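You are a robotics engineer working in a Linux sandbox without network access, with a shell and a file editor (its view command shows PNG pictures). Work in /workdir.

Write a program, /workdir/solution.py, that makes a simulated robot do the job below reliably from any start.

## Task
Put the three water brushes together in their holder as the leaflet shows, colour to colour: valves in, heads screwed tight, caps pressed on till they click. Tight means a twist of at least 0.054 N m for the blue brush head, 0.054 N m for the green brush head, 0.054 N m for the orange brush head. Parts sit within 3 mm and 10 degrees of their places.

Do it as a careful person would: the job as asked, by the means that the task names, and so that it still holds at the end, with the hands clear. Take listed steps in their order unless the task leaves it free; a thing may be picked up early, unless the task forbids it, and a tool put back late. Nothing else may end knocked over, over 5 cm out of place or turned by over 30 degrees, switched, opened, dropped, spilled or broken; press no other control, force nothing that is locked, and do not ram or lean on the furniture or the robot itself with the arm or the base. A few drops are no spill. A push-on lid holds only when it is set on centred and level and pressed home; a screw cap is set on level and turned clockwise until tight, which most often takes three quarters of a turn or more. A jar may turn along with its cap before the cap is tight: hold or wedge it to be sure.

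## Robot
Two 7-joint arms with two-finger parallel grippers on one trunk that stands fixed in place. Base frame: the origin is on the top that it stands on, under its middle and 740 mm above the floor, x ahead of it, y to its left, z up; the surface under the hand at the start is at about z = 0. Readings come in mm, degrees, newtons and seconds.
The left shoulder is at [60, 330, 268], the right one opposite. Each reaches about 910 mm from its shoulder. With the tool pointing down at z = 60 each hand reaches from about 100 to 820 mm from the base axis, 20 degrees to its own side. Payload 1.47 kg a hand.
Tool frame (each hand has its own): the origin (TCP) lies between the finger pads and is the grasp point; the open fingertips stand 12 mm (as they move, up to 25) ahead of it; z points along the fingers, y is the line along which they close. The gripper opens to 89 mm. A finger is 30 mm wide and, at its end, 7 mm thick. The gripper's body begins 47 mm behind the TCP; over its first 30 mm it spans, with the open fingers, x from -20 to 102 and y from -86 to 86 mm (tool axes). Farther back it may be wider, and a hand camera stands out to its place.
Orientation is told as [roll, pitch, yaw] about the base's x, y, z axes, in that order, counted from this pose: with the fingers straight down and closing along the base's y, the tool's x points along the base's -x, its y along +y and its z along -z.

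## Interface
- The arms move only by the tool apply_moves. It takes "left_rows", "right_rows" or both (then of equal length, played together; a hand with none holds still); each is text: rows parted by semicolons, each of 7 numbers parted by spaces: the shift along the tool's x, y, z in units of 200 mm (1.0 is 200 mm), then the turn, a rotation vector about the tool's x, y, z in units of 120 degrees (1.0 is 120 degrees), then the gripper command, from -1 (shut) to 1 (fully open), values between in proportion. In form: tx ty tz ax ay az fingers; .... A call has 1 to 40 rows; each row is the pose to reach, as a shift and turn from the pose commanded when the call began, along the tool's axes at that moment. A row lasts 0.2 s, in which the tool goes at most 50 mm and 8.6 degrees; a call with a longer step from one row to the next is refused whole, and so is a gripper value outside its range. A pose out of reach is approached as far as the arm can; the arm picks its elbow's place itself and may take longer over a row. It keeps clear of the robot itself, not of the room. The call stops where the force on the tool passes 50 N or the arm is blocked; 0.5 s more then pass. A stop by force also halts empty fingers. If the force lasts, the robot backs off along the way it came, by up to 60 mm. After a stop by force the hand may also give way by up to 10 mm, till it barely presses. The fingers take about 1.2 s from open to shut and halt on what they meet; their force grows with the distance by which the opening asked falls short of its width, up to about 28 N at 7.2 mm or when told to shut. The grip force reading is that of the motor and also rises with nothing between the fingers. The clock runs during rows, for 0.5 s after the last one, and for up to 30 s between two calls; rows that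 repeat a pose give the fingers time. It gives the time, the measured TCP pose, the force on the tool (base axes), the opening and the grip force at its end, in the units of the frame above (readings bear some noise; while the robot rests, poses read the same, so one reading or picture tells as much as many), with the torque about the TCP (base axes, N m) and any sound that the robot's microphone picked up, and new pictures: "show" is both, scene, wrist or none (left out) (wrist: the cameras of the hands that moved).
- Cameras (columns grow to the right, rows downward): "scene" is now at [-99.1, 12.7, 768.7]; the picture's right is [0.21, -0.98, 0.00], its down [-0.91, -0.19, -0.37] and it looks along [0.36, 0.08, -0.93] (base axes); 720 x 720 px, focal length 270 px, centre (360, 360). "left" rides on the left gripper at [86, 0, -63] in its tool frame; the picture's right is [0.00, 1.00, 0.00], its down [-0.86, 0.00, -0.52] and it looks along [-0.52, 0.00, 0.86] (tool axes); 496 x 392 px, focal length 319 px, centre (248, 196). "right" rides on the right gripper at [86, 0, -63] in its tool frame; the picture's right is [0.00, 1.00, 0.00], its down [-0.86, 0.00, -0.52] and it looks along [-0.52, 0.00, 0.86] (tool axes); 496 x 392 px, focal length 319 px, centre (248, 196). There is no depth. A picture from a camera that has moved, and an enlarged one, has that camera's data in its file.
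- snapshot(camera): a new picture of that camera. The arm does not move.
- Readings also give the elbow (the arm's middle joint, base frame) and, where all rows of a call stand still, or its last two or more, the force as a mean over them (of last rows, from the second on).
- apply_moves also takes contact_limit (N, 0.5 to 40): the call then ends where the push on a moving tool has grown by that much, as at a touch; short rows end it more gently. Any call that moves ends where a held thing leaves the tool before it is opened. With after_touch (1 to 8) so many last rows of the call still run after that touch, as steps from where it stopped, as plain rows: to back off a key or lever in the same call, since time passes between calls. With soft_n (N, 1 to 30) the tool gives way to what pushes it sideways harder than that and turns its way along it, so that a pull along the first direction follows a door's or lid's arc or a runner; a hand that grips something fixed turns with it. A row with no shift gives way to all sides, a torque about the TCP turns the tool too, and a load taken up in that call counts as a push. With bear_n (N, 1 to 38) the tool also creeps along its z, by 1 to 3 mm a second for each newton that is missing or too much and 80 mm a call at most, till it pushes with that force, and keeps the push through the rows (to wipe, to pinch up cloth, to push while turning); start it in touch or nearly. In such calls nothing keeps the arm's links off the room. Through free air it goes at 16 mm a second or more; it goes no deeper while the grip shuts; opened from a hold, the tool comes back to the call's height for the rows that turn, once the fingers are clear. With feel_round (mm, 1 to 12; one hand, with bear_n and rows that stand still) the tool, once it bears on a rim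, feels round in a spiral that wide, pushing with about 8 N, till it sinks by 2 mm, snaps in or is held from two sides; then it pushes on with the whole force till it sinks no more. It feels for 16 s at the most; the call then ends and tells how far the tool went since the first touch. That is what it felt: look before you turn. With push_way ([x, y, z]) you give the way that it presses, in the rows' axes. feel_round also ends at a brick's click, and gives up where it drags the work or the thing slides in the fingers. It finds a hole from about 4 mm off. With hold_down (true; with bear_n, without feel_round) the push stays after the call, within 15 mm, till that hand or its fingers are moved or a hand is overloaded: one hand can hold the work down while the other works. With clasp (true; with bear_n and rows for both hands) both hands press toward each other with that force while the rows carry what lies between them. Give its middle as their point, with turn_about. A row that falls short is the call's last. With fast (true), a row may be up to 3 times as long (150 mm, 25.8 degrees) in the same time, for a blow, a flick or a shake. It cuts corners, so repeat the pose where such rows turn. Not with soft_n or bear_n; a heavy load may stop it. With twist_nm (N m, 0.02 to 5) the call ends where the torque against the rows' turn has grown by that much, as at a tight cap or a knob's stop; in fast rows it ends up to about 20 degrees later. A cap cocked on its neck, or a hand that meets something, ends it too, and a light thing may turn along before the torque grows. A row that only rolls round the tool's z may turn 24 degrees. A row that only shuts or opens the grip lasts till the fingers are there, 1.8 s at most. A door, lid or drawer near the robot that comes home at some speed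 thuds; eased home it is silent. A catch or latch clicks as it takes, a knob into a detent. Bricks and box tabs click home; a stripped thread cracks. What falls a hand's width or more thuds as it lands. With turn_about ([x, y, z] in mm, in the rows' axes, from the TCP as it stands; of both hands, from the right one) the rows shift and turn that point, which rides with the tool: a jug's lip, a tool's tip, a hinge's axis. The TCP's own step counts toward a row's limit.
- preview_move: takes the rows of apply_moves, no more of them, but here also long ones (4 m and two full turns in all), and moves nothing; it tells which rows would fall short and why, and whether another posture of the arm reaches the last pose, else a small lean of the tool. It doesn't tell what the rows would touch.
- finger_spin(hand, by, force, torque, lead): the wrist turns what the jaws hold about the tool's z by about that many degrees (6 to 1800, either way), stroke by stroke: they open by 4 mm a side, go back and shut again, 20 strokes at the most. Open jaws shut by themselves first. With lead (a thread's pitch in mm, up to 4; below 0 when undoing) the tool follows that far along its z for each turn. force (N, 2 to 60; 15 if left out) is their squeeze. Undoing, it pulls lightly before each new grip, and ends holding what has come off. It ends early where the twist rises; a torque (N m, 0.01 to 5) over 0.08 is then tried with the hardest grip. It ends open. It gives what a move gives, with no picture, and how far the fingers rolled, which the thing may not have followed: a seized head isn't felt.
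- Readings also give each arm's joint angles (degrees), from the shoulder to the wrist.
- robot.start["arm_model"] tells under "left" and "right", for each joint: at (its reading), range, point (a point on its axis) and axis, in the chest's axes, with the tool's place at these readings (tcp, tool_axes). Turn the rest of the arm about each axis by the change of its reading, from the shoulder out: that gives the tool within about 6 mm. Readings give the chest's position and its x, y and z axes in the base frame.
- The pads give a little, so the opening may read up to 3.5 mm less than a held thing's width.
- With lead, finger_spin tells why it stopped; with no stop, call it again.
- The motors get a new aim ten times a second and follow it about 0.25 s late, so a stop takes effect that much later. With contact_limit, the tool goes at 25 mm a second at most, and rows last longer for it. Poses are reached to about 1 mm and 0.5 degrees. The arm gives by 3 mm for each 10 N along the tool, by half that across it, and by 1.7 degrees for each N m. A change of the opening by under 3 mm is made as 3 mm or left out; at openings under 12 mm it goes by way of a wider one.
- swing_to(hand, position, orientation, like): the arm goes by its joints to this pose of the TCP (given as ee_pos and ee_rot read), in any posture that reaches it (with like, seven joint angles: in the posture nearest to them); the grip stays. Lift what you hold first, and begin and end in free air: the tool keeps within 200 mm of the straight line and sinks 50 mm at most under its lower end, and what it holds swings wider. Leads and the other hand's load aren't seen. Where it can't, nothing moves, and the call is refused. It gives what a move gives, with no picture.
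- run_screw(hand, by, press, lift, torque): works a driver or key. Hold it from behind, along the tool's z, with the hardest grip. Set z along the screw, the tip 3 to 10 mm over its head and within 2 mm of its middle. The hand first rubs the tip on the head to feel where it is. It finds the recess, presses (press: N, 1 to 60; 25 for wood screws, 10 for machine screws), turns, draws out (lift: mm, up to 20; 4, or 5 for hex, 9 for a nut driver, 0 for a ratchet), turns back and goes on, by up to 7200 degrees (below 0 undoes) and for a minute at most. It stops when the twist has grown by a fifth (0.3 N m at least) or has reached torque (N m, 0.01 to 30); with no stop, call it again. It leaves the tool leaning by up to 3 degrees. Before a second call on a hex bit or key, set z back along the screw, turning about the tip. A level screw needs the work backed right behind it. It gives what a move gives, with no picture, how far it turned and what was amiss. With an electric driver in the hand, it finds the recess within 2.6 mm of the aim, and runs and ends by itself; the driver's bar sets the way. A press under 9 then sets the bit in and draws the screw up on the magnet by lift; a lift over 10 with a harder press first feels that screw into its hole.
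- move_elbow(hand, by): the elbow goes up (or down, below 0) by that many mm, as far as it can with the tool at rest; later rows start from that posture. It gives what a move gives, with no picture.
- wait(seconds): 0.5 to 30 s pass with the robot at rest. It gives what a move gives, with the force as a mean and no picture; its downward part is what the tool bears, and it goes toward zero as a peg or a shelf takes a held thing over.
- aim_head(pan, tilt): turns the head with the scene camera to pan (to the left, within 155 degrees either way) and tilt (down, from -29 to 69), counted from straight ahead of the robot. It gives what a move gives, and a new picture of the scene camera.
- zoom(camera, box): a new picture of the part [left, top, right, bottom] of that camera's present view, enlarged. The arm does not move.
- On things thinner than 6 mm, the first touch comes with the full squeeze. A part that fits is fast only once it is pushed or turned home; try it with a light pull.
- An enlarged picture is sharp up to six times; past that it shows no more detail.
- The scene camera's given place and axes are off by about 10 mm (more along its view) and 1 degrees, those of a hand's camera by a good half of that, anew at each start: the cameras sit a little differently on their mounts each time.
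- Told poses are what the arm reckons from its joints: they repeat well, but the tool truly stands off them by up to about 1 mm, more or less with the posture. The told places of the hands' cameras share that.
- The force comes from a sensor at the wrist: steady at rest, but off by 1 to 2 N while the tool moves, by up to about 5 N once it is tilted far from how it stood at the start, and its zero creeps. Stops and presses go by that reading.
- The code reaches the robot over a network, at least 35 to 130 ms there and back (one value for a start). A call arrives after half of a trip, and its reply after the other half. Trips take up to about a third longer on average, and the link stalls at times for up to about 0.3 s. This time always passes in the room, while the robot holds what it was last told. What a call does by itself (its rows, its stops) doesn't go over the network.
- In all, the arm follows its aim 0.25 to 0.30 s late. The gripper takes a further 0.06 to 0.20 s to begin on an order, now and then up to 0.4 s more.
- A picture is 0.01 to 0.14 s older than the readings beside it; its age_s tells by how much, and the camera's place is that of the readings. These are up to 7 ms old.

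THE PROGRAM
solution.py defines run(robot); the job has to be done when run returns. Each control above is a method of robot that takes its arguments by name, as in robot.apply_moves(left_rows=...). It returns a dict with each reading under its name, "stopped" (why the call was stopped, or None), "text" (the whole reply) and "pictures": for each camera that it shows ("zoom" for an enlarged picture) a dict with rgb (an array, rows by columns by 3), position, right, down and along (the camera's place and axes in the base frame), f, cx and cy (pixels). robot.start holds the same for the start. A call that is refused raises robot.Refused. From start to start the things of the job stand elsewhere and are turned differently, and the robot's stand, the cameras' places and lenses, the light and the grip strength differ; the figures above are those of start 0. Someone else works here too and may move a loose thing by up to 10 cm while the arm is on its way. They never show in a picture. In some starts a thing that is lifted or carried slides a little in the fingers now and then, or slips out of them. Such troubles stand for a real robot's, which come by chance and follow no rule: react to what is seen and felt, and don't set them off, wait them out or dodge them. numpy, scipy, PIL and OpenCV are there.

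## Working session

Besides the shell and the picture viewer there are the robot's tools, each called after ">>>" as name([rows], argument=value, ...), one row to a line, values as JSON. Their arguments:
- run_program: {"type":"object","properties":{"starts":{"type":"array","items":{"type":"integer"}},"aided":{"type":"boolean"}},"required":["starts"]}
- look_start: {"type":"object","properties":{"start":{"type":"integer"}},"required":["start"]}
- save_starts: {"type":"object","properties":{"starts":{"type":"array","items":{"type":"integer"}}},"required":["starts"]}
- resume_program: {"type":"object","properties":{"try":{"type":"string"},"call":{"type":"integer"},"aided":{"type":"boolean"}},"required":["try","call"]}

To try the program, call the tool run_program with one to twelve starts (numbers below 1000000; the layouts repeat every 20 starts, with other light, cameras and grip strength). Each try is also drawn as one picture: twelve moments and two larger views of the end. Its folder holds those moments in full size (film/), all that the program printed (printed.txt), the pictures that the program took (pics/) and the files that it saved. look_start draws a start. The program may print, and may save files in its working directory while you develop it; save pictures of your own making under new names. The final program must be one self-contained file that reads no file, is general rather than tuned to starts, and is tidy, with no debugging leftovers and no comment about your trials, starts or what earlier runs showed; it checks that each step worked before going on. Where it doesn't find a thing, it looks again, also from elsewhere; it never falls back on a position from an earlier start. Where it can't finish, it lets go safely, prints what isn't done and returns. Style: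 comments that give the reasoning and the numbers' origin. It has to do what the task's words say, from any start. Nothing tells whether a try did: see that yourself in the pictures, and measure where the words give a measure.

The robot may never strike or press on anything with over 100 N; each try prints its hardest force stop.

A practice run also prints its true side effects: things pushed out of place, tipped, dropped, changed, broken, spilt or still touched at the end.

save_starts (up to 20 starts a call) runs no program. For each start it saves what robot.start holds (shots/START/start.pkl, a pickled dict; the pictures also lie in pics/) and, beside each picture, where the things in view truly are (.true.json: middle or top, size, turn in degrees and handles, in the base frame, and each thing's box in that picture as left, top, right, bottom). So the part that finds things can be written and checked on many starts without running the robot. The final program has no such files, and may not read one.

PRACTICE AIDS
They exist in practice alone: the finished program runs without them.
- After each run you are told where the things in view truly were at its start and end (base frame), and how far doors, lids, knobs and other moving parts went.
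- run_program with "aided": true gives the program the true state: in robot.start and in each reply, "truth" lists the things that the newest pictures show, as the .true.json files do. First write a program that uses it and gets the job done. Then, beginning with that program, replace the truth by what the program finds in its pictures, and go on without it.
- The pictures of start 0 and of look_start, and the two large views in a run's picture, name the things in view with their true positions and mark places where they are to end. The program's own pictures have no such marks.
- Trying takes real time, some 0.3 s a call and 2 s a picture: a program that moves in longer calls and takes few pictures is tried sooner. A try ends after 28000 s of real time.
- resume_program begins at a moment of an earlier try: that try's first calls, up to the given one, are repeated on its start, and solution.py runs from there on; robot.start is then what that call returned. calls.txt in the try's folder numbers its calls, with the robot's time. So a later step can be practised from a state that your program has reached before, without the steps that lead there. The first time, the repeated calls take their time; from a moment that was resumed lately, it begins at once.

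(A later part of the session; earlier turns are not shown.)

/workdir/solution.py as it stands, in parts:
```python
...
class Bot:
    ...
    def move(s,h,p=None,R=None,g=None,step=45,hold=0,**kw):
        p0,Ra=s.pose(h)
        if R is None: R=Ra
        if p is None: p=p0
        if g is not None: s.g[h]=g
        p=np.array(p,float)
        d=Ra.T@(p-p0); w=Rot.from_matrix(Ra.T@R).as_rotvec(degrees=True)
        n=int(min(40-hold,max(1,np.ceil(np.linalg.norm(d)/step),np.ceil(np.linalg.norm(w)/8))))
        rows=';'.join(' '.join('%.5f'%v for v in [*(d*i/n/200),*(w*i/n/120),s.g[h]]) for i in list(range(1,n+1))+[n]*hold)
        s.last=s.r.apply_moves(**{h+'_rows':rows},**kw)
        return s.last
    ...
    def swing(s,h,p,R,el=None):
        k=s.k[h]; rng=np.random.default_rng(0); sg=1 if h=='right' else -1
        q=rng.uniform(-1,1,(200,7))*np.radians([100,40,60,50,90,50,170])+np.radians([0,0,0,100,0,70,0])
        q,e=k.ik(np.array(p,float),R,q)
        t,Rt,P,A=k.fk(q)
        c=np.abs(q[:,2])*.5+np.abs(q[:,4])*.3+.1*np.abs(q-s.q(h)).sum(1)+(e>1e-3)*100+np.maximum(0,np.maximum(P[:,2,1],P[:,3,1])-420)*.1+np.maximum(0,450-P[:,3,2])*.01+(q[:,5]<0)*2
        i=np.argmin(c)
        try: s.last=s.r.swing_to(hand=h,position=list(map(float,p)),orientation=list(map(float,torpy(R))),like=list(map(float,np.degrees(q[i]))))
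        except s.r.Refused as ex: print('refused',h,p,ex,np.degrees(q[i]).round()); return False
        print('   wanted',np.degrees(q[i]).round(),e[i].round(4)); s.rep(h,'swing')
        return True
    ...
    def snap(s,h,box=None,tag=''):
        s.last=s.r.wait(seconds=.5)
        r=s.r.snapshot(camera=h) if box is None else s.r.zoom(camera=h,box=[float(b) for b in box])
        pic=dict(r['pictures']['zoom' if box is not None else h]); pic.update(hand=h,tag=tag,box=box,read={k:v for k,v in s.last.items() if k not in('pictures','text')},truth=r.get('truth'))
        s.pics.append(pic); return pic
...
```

```bash
cd /workdir && ls runs/011_start17/film; python -c "
from PIL import Image
im=Image.open('runs/011_start17/film.png'); print(im.size)"; python - <<'EOF'
import pickle,numpy as np
for s in range(20):
    d=pickle.load(open(f'/workdir/shots/{s}/start.pkl','rb'))
    print(s,[round(v) for v in d['left_ee_pos']],[round(v) for v in d['left_joint angles']],[round(v) for v in d['right_ee_pos']],[round(v) for v in d['right_joint angles']],d['chest position'])
EOF
```

```text
00_350s.png
01_350s.png
02_372s.png
03_372s.png
04_392s.png
05_392s.png
06_413s.png
07_413s.png
08_436s.png
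09_436s.png
10_447s.png
11_447s.png
(1280, 1000)
0 [444, 296, 354] [-98, -66, 52, 109, 51, 114, 136] [390, -31, 335] [38, -7, 4, 107, 0, 80, -138] [-0.0, -0.0, 268.0]
1 [426, 316, 342] [-55, -33, 42, 119, 22, 87, 161] [449, -113, 266] [32, -6, -2, 117, 0, 69, -151] [-0.1, -0.1, 268.1]
2 [416, 488, 280] [-43, -18, 17, 126, 5, 72, 151] [463, 15, 354] [32, 11, 10, 83, -2, 86, -138] [0.1, -0.2, 268.0]
3 [390, 249, 331] [38, -29, -19, 126, -9, 82, -157] [520, -94, 278] [4, 8, 25, 100, -4, 73, -150] [-0.0, -0.1, 268.1]
4 [378, 267, 338] [16, -30, -4, 127, -2, 83, -167] [385, -72, 356] [40, -12, -1, 109, 0, 83, -141] [0.0, -0.0, 267.9]
5 [324, 220, 360] [38, -38, -10, 128, -6, 90, -150] [388, -53, 306] [36, -10, 4, 114, 1, 75, -140] [-0.0, 0.0, 267.9]
6 [373, 274, 309] [30, -33, -15, 132, -8, 80, -161] [381, -89, 310] [45, -15, -7, 119, -2, 76, -142] [-0.0, -0.1, 268.1]
7 [438, 151, 298] [40, -12, -13, 118, -3, 74, -152] [403, -226, 317] [77, -37, -45, 124, -25, 85, -139] [-0.2, 0.2, 268.0]
8 [444, 131, 257] [41, -8, -13, 121, -2, 67, -151] [556, -341, 253] [105, -38, -87, 105, -39, 80, -153] [-0.0, 0.0, 268.0]
9 [484, 437, 352] [-87, -19, 61, 104, 17, 85, 152] [462, 26, 355] [36, 13, 7, 81, -2, 87, -137] [-0.0, 0.0, 268.1]
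10 [403, 228, 302] [37, -25, -17, 128, -7, 76, -157] [440, -143, 275] [83, -17, -51, 120, -14, 72, -142] [-0.1, -0.1, 268.1]
11 [360, 151, 311] [64, -28, -26, 127, -12, 79, -137] [376, -109, 307] [58, -20, -20, 122, -7, 76, -139] [-0.0, 0.1, 268.1]
12 [395, 359, 276] [-41, -32, 29, 135, 16, 75, 160] [390, -35, 285] [38, -7, 3, 115, 0, 72, -138] [-0.0, -0.1, 268.2]
13 [324, 425, 360] [-42, -40, 14, 128, 9, 91, 149] [462, 27, 260] [33, 12, 10, 97, -2, 71, -137] [0.1, 0.0, 268.0]
14 [503, 427, 268] [-94, -19, 73, 114, 19, 72, 152] [462, 11, 339] [36, 10, 5, 87, -1, 83, -139] [0.1, 0.1, 268.0]
15 [394, 452, 282] [-44, -26, 20, 131, 9, 73, 152] [463, -12, 315] [26, 7, 14, 94, -2, 79, -140] [-0.1, -0.2, 268.1]
16 [372, 383, 300] [-44, -36, 26, 134, 15, 80, 155] [463, 15, 328] [32, 10, 10, 88, -2, 82, -138] [-0.1, 0.0, 268.0]
17 [345, 408, 360] [-50, -39, 23, 126, 14, 91, 148] [462, 12, 359] [36, 11, 6, 82, -1, 87, -139] [-0.0, -0.1, 267.9]
18 [384, 259, 293] [35, -31, -18, 133, -9, 76, -159] [447, -119, 270] [36, -7, -7, 118, -1, 70, -151] [-0.1, -0.1, 268.0]
19 [397, 363, 335] [-53, -35, 34, 124, 19, 86, 155] [381, -89, 330] [46, -15, -8, 116, -2, 79, -141] [0.2, 0.2, 268.0]
```

View /workdir/runs/011_start17/film.png

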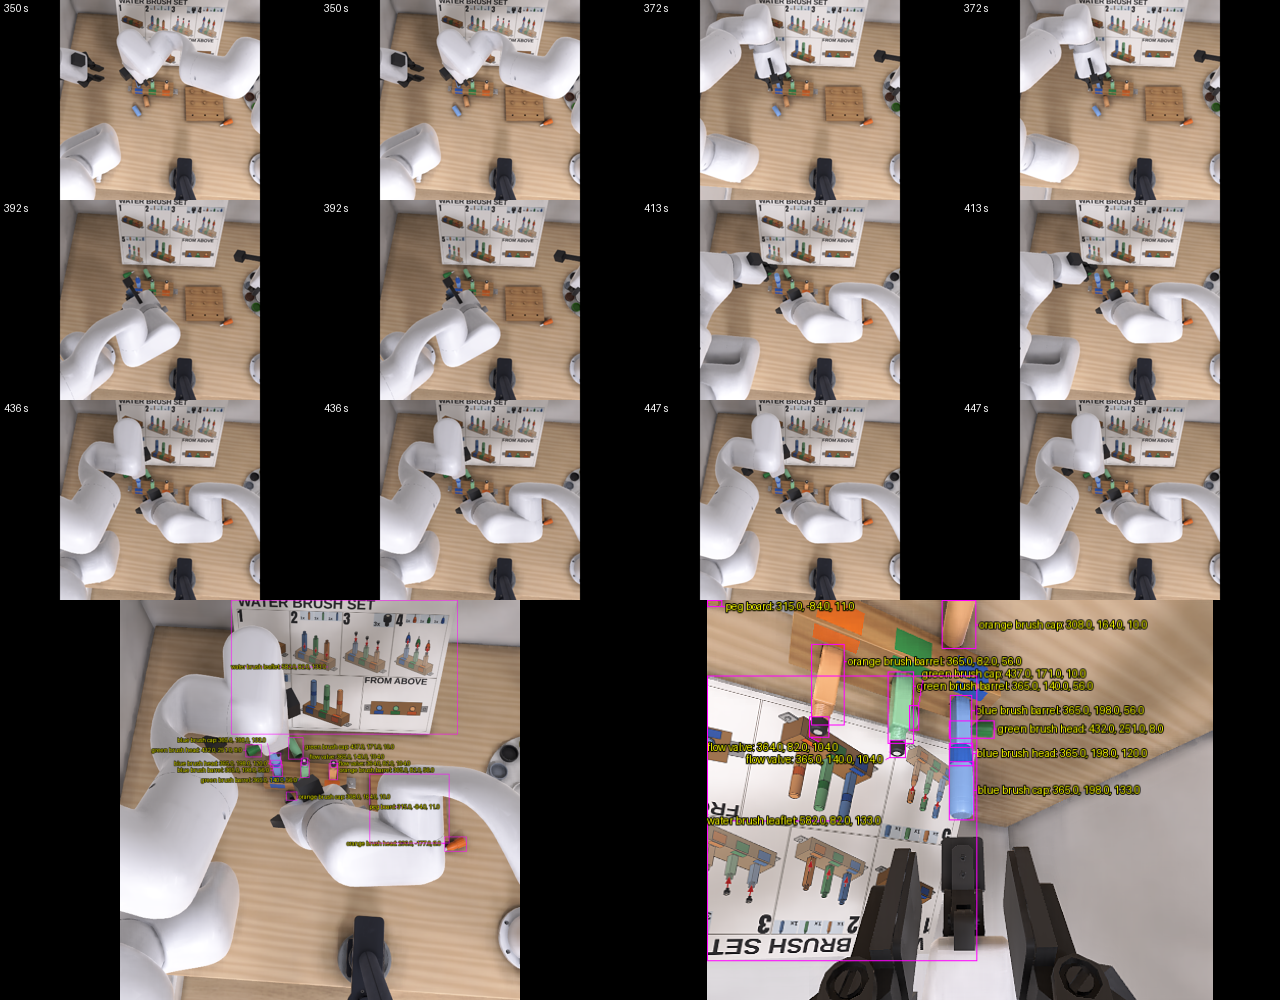

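```bash
mkdir -p /workdir/src && cd /workdir && cat > src/a_head.py <<'EOF'
"""Put three water brushes together in their holder: barrels, valves, heads, caps.

The hand cameras map the table and find the parts. Each part is looked at again just before it is
gripped and once more in the fingers, is set in by feel, and is checked before the next one is begun.
Lengths are in mm and angles in degrees (joint angles in radians); a pose is a 4 x 4 matrix.
"""
import itertools

import cv2
import numpy as np
from scipy import ndimage
from scipy.optimize import least_squares
from scipy.spatial.transform import Rotation

EOF
cat > src/b_geom.py <<'EOF'

# ---------------------------------------------------------------------------------------------------
# Geometry
# ---------------------------------------------------------------------------------------------------

UP = np.array([0.0, 0.0, 1.0])
TOOL_DOWN = np.diag([-1.0, 1.0, -1.0])  # the tool's axes at roll = pitch = yaw = 0


class Setback(Exception):
    """A step did not work, but may work if it is tried afresh."""


def unit(v):
    v = np.asarray(v, float)
    return v / np.linalg.norm(v, axis=-1, keepdims=True)


def pose(axes=np.eye(3), origin=(0, 0, 0)):
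    result = np.eye(4)
    result[:3, :3], result[:3, 3] = axes, origin
    return result


def shift(x=0.0, y=0.0, z=0.0):
    return pose(origin=(x, y, z))


def turn(x=0.0, y=0.0, z=0.0):
    """The pose that turns by this rotation vector."""
    return pose(Rotation.from_rotvec([x, y, z], degrees=True).as_matrix())


def frame(origin, z, x):
    """The pose with this z axis whose x axis comes nearest to x."""
    y = unit(np.cross(z, x))
    return pose(np.column_stack([np.cross(y, unit(z)), y, unit(z)]), origin)


def inverse(a):
    return np.linalg.inv(a)


def carry(a, points):
    """The points of frame a (or of a stack of frames), told in the frame that a is told in."""
    return np.asarray(points, float) @ np.swapaxes(a[..., :3, :3], -1, -2) + a[..., None, :3, 3]


def rotation_vector(a):
    return Rotation.from_matrix(a[:3, :3]).as_rotvec(degrees=True)


def heading(degrees):
    return np.array([np.cos(np.radians(degrees)), np.sin(np.radians(degrees)), 0.0])


def tilt_of(a):
    """How far the z axis of a pose leans from straight up."""
    return np.degrees(np.arccos(np.clip(a[2, 2], -1, 1)))


def corner_distance(excess):
    """Signed distance from a box or a cylinder, given how far the points lie beyond each of its faces."""
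    return np.linalg.norm(np.maximum(excess, 0), axis=-1) + np.minimum(excess.max(-1), 0)

EOF
cat > src/c_arm.py <<'EOF'

# ---------------------------------------------------------------------------------------------------
# The robot's shape and kinematics
# ---------------------------------------------------------------------------------------------------

FULL_OPENING = 89.0
PAD_HALF_WIDTH, PAD_LENGTH, PAD_CORNER = 15.5, 40.0, 3.0  # measured in pictures of the fingers
CAMERA_MOUNT = frame((86, 0, -63), (-0.5171, 0, 0.8559), (0, 1, 0))  # in the tool frame, as specified


def fingertip(opening):
    """How far the fingertips stand ahead of the TCP: they swing on 55 mm links from 12 (open) to 25."""
    return np.sqrt(55 ** 2 - (opening / 2 - 8.95) ** 2) - 30.04


def gripper_balls(opening):
    """The gripper as rows of (x, y, z, radius) in the tool frame, measured in pictures of it.

    The fingers are drawn tightly, since they have to pass between things; the rest has 3 to 5 mm to spare.
    """
    y, tip = opening / 2, fingertip(opening)
    finger = [(x, y + 3.5, tip - 3.5, 3.5) for x in np.linspace(-12, 12, 7)]
    finger += [(x, y + 3.5, tip - z, 3.5) for x in (-12, 12) for z in np.linspace(8, 36.5, 7)]
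    finger += [(x, y + 8, tip - z, 5.5) for x in (-3.5, 3.5) for z in (14, 22, 30, 38)]
    finger += [(0, v, z, 11) for v, z in np.linspace((y + 8, tip - 46), (47 + 0.35 * opening, -49), 4)]
    body = [(0, v, z, 30) for v in (-28, 0, 28) for z in (-73, -100)]
    body += [(0, v, z, 42) for v in (-14, 14) for z in (-132, -165)]
    body += [(-42, 0, -95, 24), (-42, 0, -113, 24), (55, 0, -100, 24), (86, 0, -78, 23), (92, 0, -90, 23)]
    return np.vstack([finger, np.multiply(finger, (1, -1, 1, 1)), body])


def carry_balls(a, balls):
    centres = carry(a, balls[:, :3])
    return np.concatenate([centres, np.broadcast_to(balls[:, 3:], centres.shape[:-1] + (1,))], -1)


def gap_between(a, b):
    """The least gap between two sets of balls, for each entry of a stack."""
    apart = np.linalg.norm(a[..., :, None, :3] - b[..., None, :, :3], axis=-1)
    return (apart - a[..., :, None, 3] - b[..., None, :, 3]).min((-1, -2))


class Arm:
    """Kinematics of one arm from the robot's own model; every method works on a stack of postures."""

    def __init__(self, start, name):
        model = start["arm_model"][name]
        chest = pose(np.transpose(start["chest axes"]), start["chest position"])
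        self.zero, self.limits = np.radians(model["at"]), np.radians(model["range"])
        self.points = carry(chest, model["point"])
        self.axes = unit(np.array(model["axis"]) @ chest[:3, :3].T)
        self.tool = chest @ frame(model["tcp"], model["tool_axes"][2], model["tool_axes"][0])
        self.shoulder = self.points[0]

    def forward(self, q):
        """The tool's pose, and a point on each joint's axis with that axis."""
        rot, move = np.tile(np.eye(3), (len(q), 1, 1)), np.zeros((len(q), 3))
        points, axes = [], []
        for point, axis, angle in zip(self.points, self.axes, (q - self.zero).T[:, :, None, None]):
            points.append(rot @ point + move)
            axes.append(rot @ axis)
            k = np.cross(np.eye(3), axis)
            rot = rot @ (np.eye(3) + np.sin(angle) * k + (1 - np.cos(angle)) * (k @ k))
            move = points[-1] - rot @ point
        chain = np.tile(np.eye(4), (len(q), 1, 1))
        chain[:, :3, :3], chain[:, :3, 3] = rot, move
        return chain @ self.tool, np.stack(points, 1), np.stack(axes, 1)

    def solve(self, goal, q, rounds=40):
        """Damped least squares from the postures q to a pose: the postures, and which of them reach it."""
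        lever = 200.0  # a radian of turn counts like this many mm
        for _ in range(rounds):
            tool, points, axes = self.forward(q)
            twist = np.cross(tool[:, :3, :3], goal[..., :3, :3], axis=-2).sum(-1) / 2
            error = np.hstack([(goal[..., :3, 3] - tool[:, :3, 3]) / lever, twist])
            jac = np.concatenate([np.cross(axes, tool[:, None, :3, 3] - points) / lever, axes], 2)
            normal = jac.transpose(0, 2, 1) @ jac + 1e-3 * np.eye(6)
            step = (jac @ np.linalg.solve(normal, error[..., None]))[..., 0]
            step /= np.maximum(1, np.abs(step).max(1, keepdims=True) / 0.4)
            q = np.clip(q + step, *self.limits.T)
        return q, np.abs(tool - goal)[:, :3].max((1, 2), initial=0, where=[0, 0, 0, 1] == np.ones(4)) + \
            lever * np.abs(tool - goal)[:, :3, :3].max((1, 2)) < 1.0

    def seeds(self, goal):
        """Elbow-up postures that face the goal, with the elbow swung out and the wrist rolled by steps."""
        way = goal[:3, 3] - 200 * goal[:3, 2] - self.shoulder
        facing = np.degrees(np.arctan2(way[1], way[0])) * self.axes[0, 2]
        return np.radians([(facing - swing, -20, swing, 115, 0, 75, roll)
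                           for swing in (-70, -35, 0, 35, 70) for roll in (-130, 0, 130)])

    def strain(self, q):
        """How awkward postures are; infinite within 8 degrees of a limit, where the arm leaves its path."""
        room = np.degrees(np.minimum(q - self.limits[:, 0], self.limits[:, 1] - q))
        cost = (np.maximum(0, 1 - room / 30) ** 2).sum(1) * 4
        cost += np.maximum(0, 1 - np.abs(q[:, 5]) / 0.6) ** 2 * 3  # the wrist is singular when straight
        cost += np.maximum(0, 1 - q[:, 3] / 0.8) ** 2 * 6  # and so is the elbow
        cost += 0.3 * q[:, 2] ** 2 + 0.15 * q[:, 4] ** 2
        return np.where(room.min(1) < 8, np.inf, cost)

    def balls(self, q):
        """The tool's pose and the links as balls: the pedestal and upper arm, and the forearm and wrist.

        The joint housings stand out sideways; they are drawn on both sides, which leaves some to spare.
        """
        tool, points, axes = self.forward(q)
        shoulder, bend, elbow, wrist = points[:, 1], points[:, 2], points[:, 3], points[:, 5]
        forearm = wrist + 190 * unit(axes[:, 4] * ((elbow - wrist) * axes[:, 4]).sum(1, keepdims=True))
        knuckle = tool[:, :3, 3] - 247 * tool[:, :3, 2]
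        upper = [(shoulder * (1, 1, 0) + z * UP, 66) for z in (0, 60, 120, 180)]
        upper += [(shoulder + (bend - shoulder) * t + side * (1 - t) * axes[:, 1], 60)
                  for t in (0, 0.25, 0.5, 0.75) for side in (-40, 40)] + [(bend, 58)]
        lower = [(elbow + (forearm - elbow) * t + side * (1 - t) * axes[:, 3], 54)
                 for t in (0, 0.35, 0.7) for side in (-50, 50)]
        lower += [(forearm + (wrist - forearm) * t + side * t * axes[:, 5], 47)
                  for t in (0, 0.33, 0.67, 1) for side in (-35, 35)]
        lower += [(knuckle + z * tool[:, :3, 2], 44) for z in (-5, 40)]
        upper, lower = (np.stack([np.column_stack([c, np.full(len(q), r)]) for c, r in links], 1)
                        for links in (upper, lower))
        return tool, upper, lower

EOF
python - <<'EOF'
import re
s=open('/workdir/src/c_arm.py').read()
old=s[s.index("        return q, np.abs(tool - goal)[:, :3].max"):s.index("    def seeds")]
s=s.replace(old,"        miss = np.abs(tool - goal)[:, :3] * (lever, lever, lever, 1)\n        return q, miss.max((1, 2)) < 1.0\n\n")
open('/workdir/src/c_arm.py','w').write(s)
EOF
python - <<'EOF'
import pickle,numpy as np,cv2,time
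src=''.join(open('/workdir/src/'+f).read() for f in('a_head.py','b_geom.py','c_arm.py')); exec(src)
d=pickle.load(open('/workdir/shots/0/start.pkl','rb'))
print([k for k in d])
ims=[]
for s in (0,8,14,3):
    d=pickle.load(open(f'/workdir/shots/{s}/start.pkl','rb')); p=d['pictures']['scene']; im=p['rgb'].copy()
    M=np.array([p['right'],p['down'],p['along']]).T
    for h in('left','right'):
        a=Arm(d,h); q=np.radians([d[h+'_joint angles']]); T,u,l=a.balls(q)
        for b in np.vstack([u[0],l[0],carry_balls(T,gripper_balls(89))[0]]):
            c=(b[:3]-p['position'])@M
            if c[2]>100: cv2.circle(im,(int(p['cx']+p['f']*c[0]/c[2]),int(p['cy']+p['f']*c[1]/c[2])),int(p['f']*b[3]/c[2]),(255,0,0),1)
        t=time.time(); qq,ok=a.solve(T[0],a.seeds(T[0])); print(time.time()-t,ok.sum(),a.strain(qq)[ok].round(2))
    ims.append(cv2.resize(im,(640,640*im.shape[0]//im.shape[1]))[:480] if im.shape[0]>=im.shape[1]*.75 else cv2.resize(im,(640,480)))
cv2.imwrite('/workdir/pics/m.png',np.vstack([np.hstack(ims[:2]),np.hstack(ims[2:])])[...,::-1])
EOF
```

```text
['stopped', 'text', 't', 'left_ee_pos', 'left_ee_rot', 'left_contact_force', 'left_torque', 'left_grip_width', 'left_grasp_force', 'left_joint angles', 'left_elbow', 'right_ee_pos', 'right_ee_rot', 'right_contact_force', 'right_torque', 'right_grip_width', 'right_grasp_force', 'right_joint angles', 'right_elbow', 'chest position', 'chest axes', 'head pan, tilt', 'pictures', 'arm_model']
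0.026842594146728516 9 [0.51 0.36 1.61 0.34  inf 2.14  inf  inf 1.41]
0.025879621505737305 10 [0.33 0.49 0.11 0.23 0.   0.02 0.09 0.02 0.28 0.1 ]
0.02653026580810547 12 [0.36 0.53 0.15 0.27 0.23 0.15 0.68 0.37  inf 1.46 0.67  inf]
0.024683713912963867 6 [ inf 0.73  inf  inf 0.72  inf]
0.02650594711303711 11 [ inf  inf  inf  inf  inf 2.07  inf 1.64 1.78 0.58 0.88]
0.026875972747802734 10 [0.85 1.72 0.17 0.16 0.   0.   0.15 0.14 0.59 0.65]
0.025959491729736328 13 [0.17 0.31 0.25 0.25 1.63 0.24  inf  inf 1.36  inf  inf  inf 1.98]
0.026520252227783203 10 [0.97 0.79 0.95 0.84 0.3  0.3  0.18 0.19 0.6  0.96]
```

View /workdir/pics/m.png

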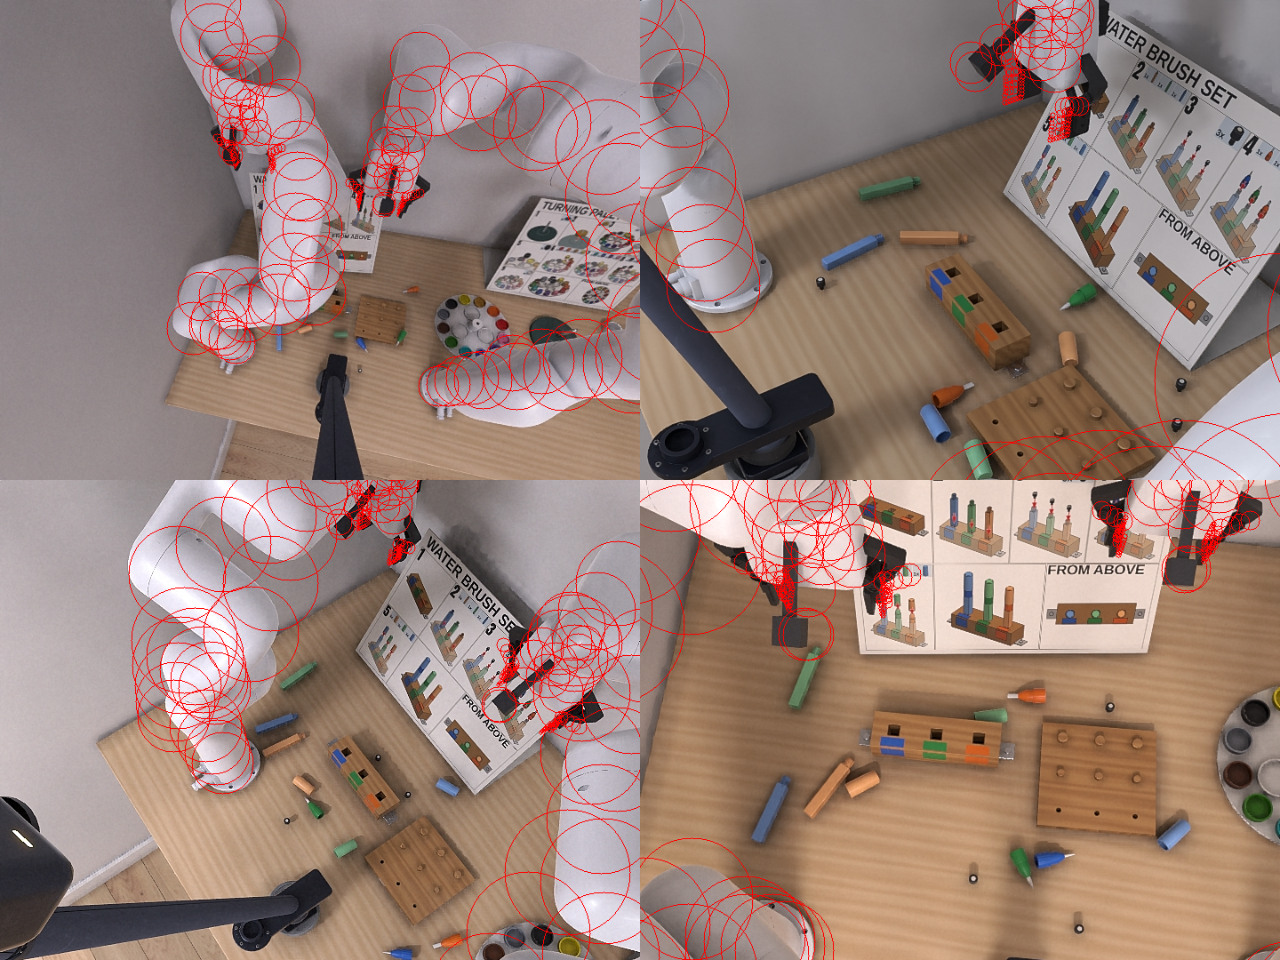

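```bash
cd /workdir && python - <<'EOF'
import pickle,numpy as np,cv2,time
src=''.join(open('/workdir/src/'+f).read() for f in('a_head.py','b_geom.py','c_arm.py')); exec(src)
ims=[]
for s in (14,17):
    d=pickle.load(open(f'/workdir/shots/{s}/start.pkl','rb')); p=d['pictures']['scene']; im=p['rgb'].copy(); print(im.shape,p['position'],p['f'])
    M=np.array([p['right'],p['down'],p['along']]).T
    for h in('left',):
        a=Arm(d,h); q=np.radians([d[h+'_joint angles']]); T,u,l=a.balls(q); print(d[h+'_elbow'],a.forward(q)[1].round(),u[0].round()[-3:])
        for col,B in(((255,0,0),u[0]),((0,0,255),l[0])):
          for b in B:
            c=(b[:3]-p['position'])@M
            if c[2]>100: cv2.circle(im,(int(p['cx']+p['f']*c[0]/c[2]),int(p['cy']+p['f']*c[1]/c[2])),int(p['f']*b[3]/c[2]),col,1)
    ims.append(cv2.resize(im,(640*im.shape[1]//im.shape[0],640)))
cv2.imwrite('/workdir/pics/m.png',np.hstack(ims)[...,::-1])
EOF
```

```text
(720, 720, 3) [  -4.7 -129.4 1039.7] 595.6
[115.1, 252.9, 549.9] [[[ 60. 330. 268.]
  [ 60. 330. 268.]
  [ 66. 236. 545.]
  [115. 254. 550.]
  [436. 393. 515.]
  [436. 393. 515.]
  [503. 428. 418.]]] [[ 74. 260. 476.  60.]
 [ 54. 259. 476.  60.]
 [ 66. 236. 545.  58.]]
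(720, 720, 3) [ -6.2  87.5 992.4] 867.9
[-19.0, 202.9, 525.1] [[[ 60. 330. 268.]
  [ 60. 330. 268.]
  [-59. 187. 494.]
  [-19. 203. 525.]
  [280. 367. 607.]
  [280. 367. 607.]
  [344. 408. 510.]]] [[-22. 216. 438.  60.]
 [-37. 229. 438.  60.]
 [-59. 187. 494.  58.]]
```

View /workdir/pics/m.png

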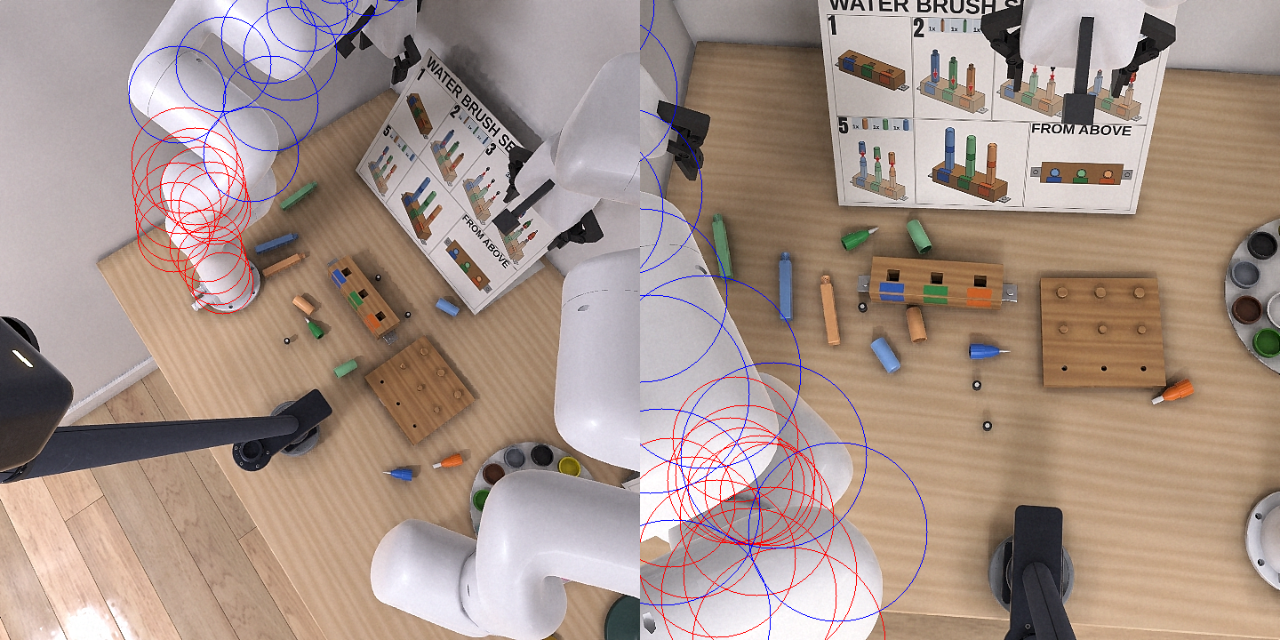

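```bash
cd /workdir && cat > src/d_world.py <<'EOF'

# ---------------------------------------------------------------------------------------------------
# What is in the way
# ---------------------------------------------------------------------------------------------------

MAP_CORNER, MAP_CELL, MAP_SHAPE = np.array([-40.0, -420.0]), 2.0, (400, 530)


class World:
    """The obstacles, as a signed distance."""

    def __init__(self):
        # Till the table is mapped the hands stay at the height at which they start, above all on it.
        self.floor, self.walls, self.clutter = 270.0, np.array([600.0, 470.0]), None
        # The head's mast stands between the arms: its foot, its foot plate and its pole.
        self.boxes = {"foot": (shift(), (52, 52, 75)), "plate": (shift(-15), (92, 32, 108)),
                      "pole": (shift(-45), (75, 38, 900))}
        self.parts = []

    def distance(self, points, without=None):
        gaps = [points[..., 2] - self.floor, (self.walls - points[..., :2]).min(-1) - 5]
        if self.clutter is not None:
            # What is not known more exactly is taken to be as bad as the leaflet's easel on top of the
            # palette: 40 mm straight up from its outline, then rising at 68 degrees to 280 mm.
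            cells = np.moveaxis((points[..., :2] - MAP_CORNER) / MAP_CELL, -1, 0)
            side = ndimage.map_coordinates(self.clutter, cells, order=1, mode="nearest") - 3
            height = points[..., 2]
            gaps.append(np.max([side, 0.927 * side + 0.375 * (height - 40), height - 280], 0))
        for place, half in self.boxes.values():
            gaps.append(corner_distance(np.abs((points - place[:3, 3]) @ place[:3, :3]) - half))
        gaps += [part.distance(points) for part in self.parts if part is not without and part.pose is not None]
        return np.min(gaps, 0)

    def clearance(self, balls, without=None):
        return (self.distance(balls[..., :3], without) - balls[..., 3]).min(-1)

EOF
cat > src/f_hand.py <<'EOF'

# ---------------------------------------------------------------------------------------------------
# Moving and looking with one hand
# ---------------------------------------------------------------------------------------------------

class Hand:
    """One arm with its gripper and camera. Both hands share the dict of the latest readings."""

    def __init__(self, robot, name, readings, world):
        self.robot, self.name, self.readings, self.world = robot, name, readings, world
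        self.arm = Arm(robot.start, name)
        self.other = None
        self.order = FULL_OPENING  # the opening that was asked for last
        self.held, self.in_hand = None, None  # the part in the fingers, and its pose in the tool frame
        self.camera_error = np.eye(4)  # the camera's true pose in its told frame
        self.table_colour = None

    def read(self, key):
        return np.array(self.readings[f"{self.name}_{key}"], float)

    @property
    def tool(self):
        return pose(Rotation.from_euler("xyz", self.read("ee_rot"), degrees=True).as_matrix() @ TOOL_DOWN,
                    self.read("ee_pos"))

    @property
    def q(self):
        return np.radians(self.read("joint angles"))

    @property
    def opening(self):
        return float(self.read("grip_width"))

    def call(self, method, may_stop=False, **arguments):
        """One order to the robot; a refusal, or a stop that was not asked for, is a setback."""
        try:
            reply = getattr(self.robot, method)(**arguments)
        except self.robot.Refused as refusal:
            raise Setback(f"the robot refused {method}: {refusal}") from None
        self.readings.update(reply)
        if reply.get("stopped") and not may_stop:
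            raise Setback(reply["stopped"])
        return reply

    # Checking postures

    def load(self, opening=None):
        """The gripper and what it holds, as balls in the tool frame."""
        balls = gripper_balls(self.opening if opening is None else opening)
        if self.held is not None:
            balls = np.vstack([balls, carry_balls(self.in_hand, self.held.shape.balls)])
        return balls

    def body(self):
        tool, upper, lower = self.arm.balls(self.q[None])
        return np.vstack([upper[0], lower[0], carry_balls(tool[0], thinned(self.load()))])

    def link_room(self, q, load):
        """How far the links stay from the room, and the whole arm from itself and from the other arm."""
        tool, upper, lower = self.arm.balls(q)
        gripper = carry_balls(tool, thinned(load))
        room = self.world.clearance(lower)
        # The upper arm stands on the table and can meet nothing low; only the walls count for it.
        room = np.minimum(room, (self.world.walls - upper[..., :2] - upper[..., 3:]).min((1, 2)))
        moving = np.concatenate([upper[:, 4:], lower, gripper], 1)
        room = np.minimum(room, gap_between(moving, self.other.body()) - 10)
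        # The balls of neighbouring links overlap by up to 25 mm where the links themselves are clear.
        own = np.minimum(gap_between(gripper, upper), gap_between(lower[:, -6:], upper) + 10)
        own = np.minimum(own, gap_between(gripper[:, gripper[0, :, 3] < 40], lower[:, :10]) + 10)
        return np.where(own < 0, own, room)

    def room(self, q):
        """The clearance of the whole arm, with what it holds, in these postures."""
        load = self.load()
        return np.minimum(self.link_room(q, load),
                          self.world.clearance(carry_balls(self.arm.forward(q)[0], load), self.held))

    def postures(self, poses, load):
        """The easiest posture from which straight moves lead through all these poses, and its cost."""
        start, reached = self.arm.solve(poses[0], self.arm.seeds(poses[0]))
        start = q = start[reached]
        cost = np.zeros(len(q))
        for goal in poses:
            if np.isinf(cost).all():
                return None, np.inf
            after, reached = self.arm.solve(goal, q, rounds=8)
            room = self.link_room(after, load)
            strain = self.arm.strain(after) + np.maximum(0, 1 - room / 30) * 2
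            # Joints that race during a short move betray a singular posture.
            strain += np.maximum(0, np.abs(after - q).max(1) - 0.45) * 6
            cost, q = np.maximum(cost, np.where(reached & (room > 0), strain, np.inf)), after
        return (None, np.inf) if np.isinf(cost).all() else (start[cost.argmin()], cost.min())

    # Moving

    def line(self, goal, step=40.0, rest=0, **options):
        """Go straight to a pose; rest is a number of rows in which the arm settles there."""
        way = inverse(self.tool) @ goal
        move, spin = way[:3, 3], rotation_vector(way)
        count = int(np.clip(np.ceil(max(np.linalg.norm(move) / step, np.linalg.norm(spin) / 8)), 1, 40 - rest))
        shares = np.minimum(np.arange(1, count + rest + 1) / count, 1)
        rows = ";".join(" ".join(f"{v:.5f}" for v in (*move * t / 200, *spin * t / 120,
                                                       2 * self.order / FULL_OPENING - 1)) for t in shares)
        reply = self.call("apply_moves", may_stop=bool(options), **{f"{self.name}_rows": rows}, **options)
        if not options and np.linalg.norm(self.tool[:3, 3] - goal[:3, 3]) > 5:
            raise Setback("the arm fell short of its aim")
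        return reply

    def settle(self, goal, within=0.15):
        """Poses are reached to about 1 mm but read to 0.1 mm, so small corrections do better."""
        for _ in range(4):
            self.line(goal, rest=2)
            miss = inverse(self.tool) @ goal
            if np.linalg.norm(miss[:3, 3]) < within and np.linalg.norm(rotation_vector(miss)) < 0.4:
                break

    def grip(self, opening):
        self.order = float(np.clip(opening, 0, FULL_OPENING))
        self.call("apply_moves", **{f"{self.name}_rows": f"0 0 0 0 0 0 {2 * self.order / FULL_OPENING - 1:.4f}"})

    def route(self, goal):
        """Postures that lead to the goal by straight lines in joint space, with room to spare."""
        ends = np.array([self.q, goal])
        wanted = min(25.0, self.room(ends).min() - 1)  # swing_to ends about 3 degrees off the posture asked

        def clear(a, b):
            return self.room(np.linspace(a, b, 3 + int(np.abs(a - b).max() / 0.07))).min() >= wanted

        if clear(*ends):
            return [goal]
        tools = self.arm.forward(ends)[0]
        raised = [self.arm.solve(shift(z=z) @ tools, ends)[0] for z in (70, 160, 260)]
        scatter = np.random.default_rng(0).normal(0, 0.45, (60, 7))
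        vias = np.vstack(raised + [r.mean(0) for r in raised] + [raised[1].mean(0) + scatter])
        vias = vias[np.isfinite(self.arm.strain(vias)) & (self.room(vias) >= wanted)]
        firsts, lasts = [v for v in vias if clear(ends[0], v)], [v for v in vias if clear(v, goal)]
        pairs = sorted(itertools.product(firsts, lasts),
                       key=lambda pair: np.linalg.norm(np.diff([ends[0], *pair, goal], axis=0), axis=1).sum())
        for first, last in pairs[:150]:
            if clear(first, last):
                return [first, last, goal]
        raise Setback("there is no clear way for the arm")

    def travel(self, goal):
        """Swing to a posture, in pieces so short that the arm keeps to the way that was checked."""
        for via in self.route(goal):
            change = np.abs(via - self.q) * (1, 1, 1, 1, 1, 1, 0.4)
            if change.max() < 0.01:
                continue
            for q in np.linspace(self.q, via, 2 + int(change.max() / 1.1))[1:]:
                tool = self.arm.forward(q[None])[0][0]
                angles = Rotation.from_matrix(tool[:3, :3] @ TOOL_DOWN).as_euler("xyz", degrees=True)
                self.call("swing_to", hand=self.name, position=tool[:3, 3].tolist(),
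                          orientation=angles.tolist(), like=np.degrees(q).tolist())

    def park(self):
        """Stand high in front of the own shoulder, where the other arm does not need to come."""
        side = np.sign(self.arm.shoulder[1])
        goal = frame(self.arm.shoulder * (1, 1, 0) + (250, 10 * side, 480), -UP, (1, 0, 0))
        if np.linalg.norm(self.tool[:3, 3] - goal[:3, 3]) > 20:
            q, reached = self.arm.solve(goal, self.arm.seeds(goal))
            self.travel(q[np.where(reached, self.arm.strain(q), np.inf).argmin()])

    # Looking

    def viewpoint(self, eye, target):
        """A posture that puts the camera at eye and aims it at target, and its cost."""
        load, best = self.load(), (None, np.inf)
        for azimuth in range(0, 360, 30):
            tool = frame(eye, np.subtract(target, eye), heading(azimuth)) @ inverse(CAMERA_MOUNT)
            if self.world.clearance(carry_balls(tool, load)) > 10:
                q, cost = self.postures([tool], load)
                if q is not None:
                    cost += 0.15 * np.abs(q - self.q).sum() + 2 * (1 + tool[2, 2])
                    best = min(best, (q, cost), key=lambda option: option[1])
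        return best

    def picture(self, around=None):
        """A picture; given some points, an enlarged one that shows them all."""
        if around is None:
            return Picture(self.call("snapshot", camera=self.name)["pictures"][self.name], self)
        whole = self.robot.start["pictures"][self.name]
        size = np.array(whole["rgb"].shape[1::-1])
        seen = carry(inverse(self.tool @ CAMERA_MOUNT @ self.camera_error), around)
        pixels = seen[:, :2] / np.maximum(seen[:, 2:], 1) * whole["f"] + size / 2
        half = size / 2 * np.clip((np.ptp(pixels, axis=0) / size).max(), 1 / 6, 1)  # sharp up to six times
        middle = np.clip((pixels.min(0) + pixels.max(0)) / 2, half, size - half)
        box = np.round([*(middle - half), *(middle + half)]).tolist()
        return Picture(self.call("zoom", camera=self.name, box=box)["pictures"]["zoom"], self)

EOF
python - <<'EOF'
s=open('/workdir/src/c_arm.py').read()
s=s.replace('''def carry_balls(''','''def thinned(balls):
    """Every large ball and every fourth small one: enough where centimetres are kept free."""
    return balls[(balls[:, 3] > 6) | (np.arange(len(balls)) % 4 == 0)]


def carry_balls(''')
open('/workdir/src/c_arm.py','w').write(s)
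EOF
cat > dev/harness.py <<'EOF'

# ======== dev harness (not part of the final program) ========
import pickle as _pk, sys as _sys, time as _time, os as _os, traceback as _tb
_job = run
def _short(v):
    if isinstance(v,str): return v if len(v)<60 else '%d rows, last %s'%(v.count(';')+1,v.split(';')[-1])
    if isinstance(v,(list,tuple)): return [round(x,1) for x in v]
    return v
class _Rec:
    def __init__(s,robot,replay=None):
        s._r=robot; s.Refused=robot.Refused; s.n=0; s.replay=replay or []; s.truth={}; s.f=open('calls.pkl','wb')
        s.start=s.replay[0][2] if s.replay else robot.start
        s._keep('start',{},s.start)
    def _keep(s,name,kw,rep):
        r=rep
        if isinstance(rep,dict):
            for t in rep.get('truth') or []: s.truth[t['name']]=t
            r=dict(rep); r['pictures']={k:{a:(cv2.imencode('.png',b)[1] if a=='rgb' else b) for a,b in p.items()} for k,p in (rep.get('pictures') or {}).items()}
        _pk.dump((name,kw,r),s.f); s.f.flush()
    def __getattr__(s,name):
        def f(**kw):
            s.n+=1
            try:
                if s.n<len(s.replay):
                    nm,k0,rep=s.replay[s.n]
                    if nm!=name: print('REPLAY MISMATCH',s.n,nm,name); raise SystemExit
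                    if isinstance(rep,str): raise s.Refused(rep)
                else: rep=getattr(s._r,name)(**kw)
            except s.Refused as e:
                s._keep(name,kw,str(e)); print('  #%d %s REFUSED %s'%(s.n,name,e)); raise
            s._keep(name,kw,rep)
            h=kw.get('hand') or kw.get('camera') or ('left' if 'left_rows' in kw else 'right')
            if name in('snapshot','zoom'): print('  #%d %s %s'%(s.n,name,h))
            else:
                extra=[l for l in rep['text'].split('\n') if not l.startswith(('stopped','t:','left_','right_','chest','left joints','right joints','head pan','truth'))]
                print('  #%d t%.0f %s %s'%(s.n,rep['t'],name[:6],h[0]),rep[h+'_ee_pos'],rep[h+'_ee_rot'],'F',rep[h+'_contact_force'],'Tz',rep[h+'_torque'][2],'w',rep[h+'_grip_width'],'q',[round(x) for x in rep[h+'_joint angles']],
                      {k:_short(v) for k,v in kw.items() if k not in('hand','position','orientation','left_rows','right_rows','push_way')} or '',(rep['stopped'] or '')[:140],extra or '')
            return rep
        return f
def load_calls(path,upto=None):
    out=[]
    with open(path,'rb') as f:
        while upto is None or len(out)<=upto:
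            try: c=_pk.load(f)
            except Exception: break
            if isinstance(c[2],dict):
                for p in c[2]['pictures'].values(): p['rgb']=cv2.imdecode(p['rgb'],1)
            out.append(c)
    return out
def run(robot):
    out=_sys.stdout; _sys.stdout=open('log.txt','w',buffering=1); t0=_time.process_time()
    global REC
    REC=_Rec(robot,load_calls(*REPLAY) if REPLAY else None)
    try: _job(REC)
    except Exception: _tb.print_exc(file=_sys.stdout)
    print('cpu',round(_time.process_time()-t0)); _sys.stdout.flush()
    out.write(''.join([l for l in open('log.txt') if not l.startswith('  ')][-3:])[-400:]); _sys.stdout=out
EOF
cat > dev/s1.py <<'EOF'
class Picture:
    def __init__(self, data, hand): pass
def run(robot):
    readings=dict(robot.start); world=World()
    L,R=hands=[Hand(robot,n,readings,world) for n in('left','right')]; L.other,R.other=R,L
    world.walls=np.max([world.walls]+[(h.body()[:,:2]+h.body()[:,3:]).max(0)+15 for h in hands],0); print(world.walls)
    R.park()
    for h,stations in((L,[(380,340),(370,170)]),(R,[(370,30),(380,-140)])):
        if h is R: L.park()
        for x,y in stations:
            for tx in (450,210):
                q,c=h.viewpoint(np.array([x,y,410.]),(tx,y,0)); print(h.name,x,y,tx,c)
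                if q is None: continue
                h.travel(q); h.picture()
    R.park()
EOF
cat > build.sh <<'EOF'
#!/bin/bash
# build.sh final | dev [RUN CALL]
cd /workdir
if [ "$1" = final ]; then cat src/*.py > solution.py; else
 if [ -n "$2" ]; then R="('/workdir/runs/$2/calls.pkl',$3)"; else R=None; fi
 (cat src/*.py $EXTRA; echo "REPLAY=$R"; cat dev/harness.py) > solution.py; fi
python -m py_compile solution.py
EOF
chmod +x build.sh; EXTRA=dev/s1.py ./build.sh dev
```

```text
(no output)
```

>>> run_program(starts=[0], aided=true)

```text
start 0: the program ran to its end; ended at 35 s after 21 calls; force stops 0; side effects: none; picture: runs/012_start0/film.png
truly, at the start (base frame, mm): blue brush barrel middle [120.0, 201.0, 8.0], turned -74.0 degrees; flow valve middle [326.0, 46.0, 9.0], turned -53.0 degrees; blue brush head middle [143.0, -76.0, 8.0], turned -44.0 degrees; green brush head middle [187.0, -188.0, 22.0], turned -111.0 degrees; green brush cap middle [167.0, 4.0, 10.0], turned -167.0 degrees; orange brush head middle [382.0, -213.0, 8.0], turned -158.0 degrees; orange brush cap middle [161.0, 123.0, 10.0], turned -146.0 degrees; water brush leaflet middle [498.0, 149.0, 133.0], turned -83.0 degrees; peg board middle [245.0, -122.0, 11.0], turned -91.0 degrees
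truly, at the end (base frame, mm): blue brush barrel middle [120.0, 201.0, 8.0], turned -74.0 degrees; flow valve middle [79.0, -19.0, 9.0], turned 126.0 degrees; green brush barrel middle [263.0, 361.0, 8.0], turned -78.0 degrees; flow valve middle [326.0, 46.0, 9.0], turned -53.0 degrees; orange brush barrel middle [311.0, 247.0, 8.0], turned -76.0 degrees; flow valve middle [61.0, -76.0, 9.0], turned -156.0 degrees; blue brush head middle [143.0, -76.0, 8.0], turned -44.0 degrees; blue brush cap middle [212.0, 137.0, 10.0], turned 36.0 degrees; green brush head middle [187.0, -188.0, 22.0], turned -111.0 degrees; green brush cap middle [167.0, 4.0, 10.0], turned -167.0 degrees; orange brush head middle [382.0, -213.0, 8.0], turned -158.0 degrees; orange brush cap middle [161.0, 123.0, 10.0], turned -146.0 degrees
right 380 -140 450 0.8948996413807813
right 380 -140 210 0.6164854153233547
cpu 3
```

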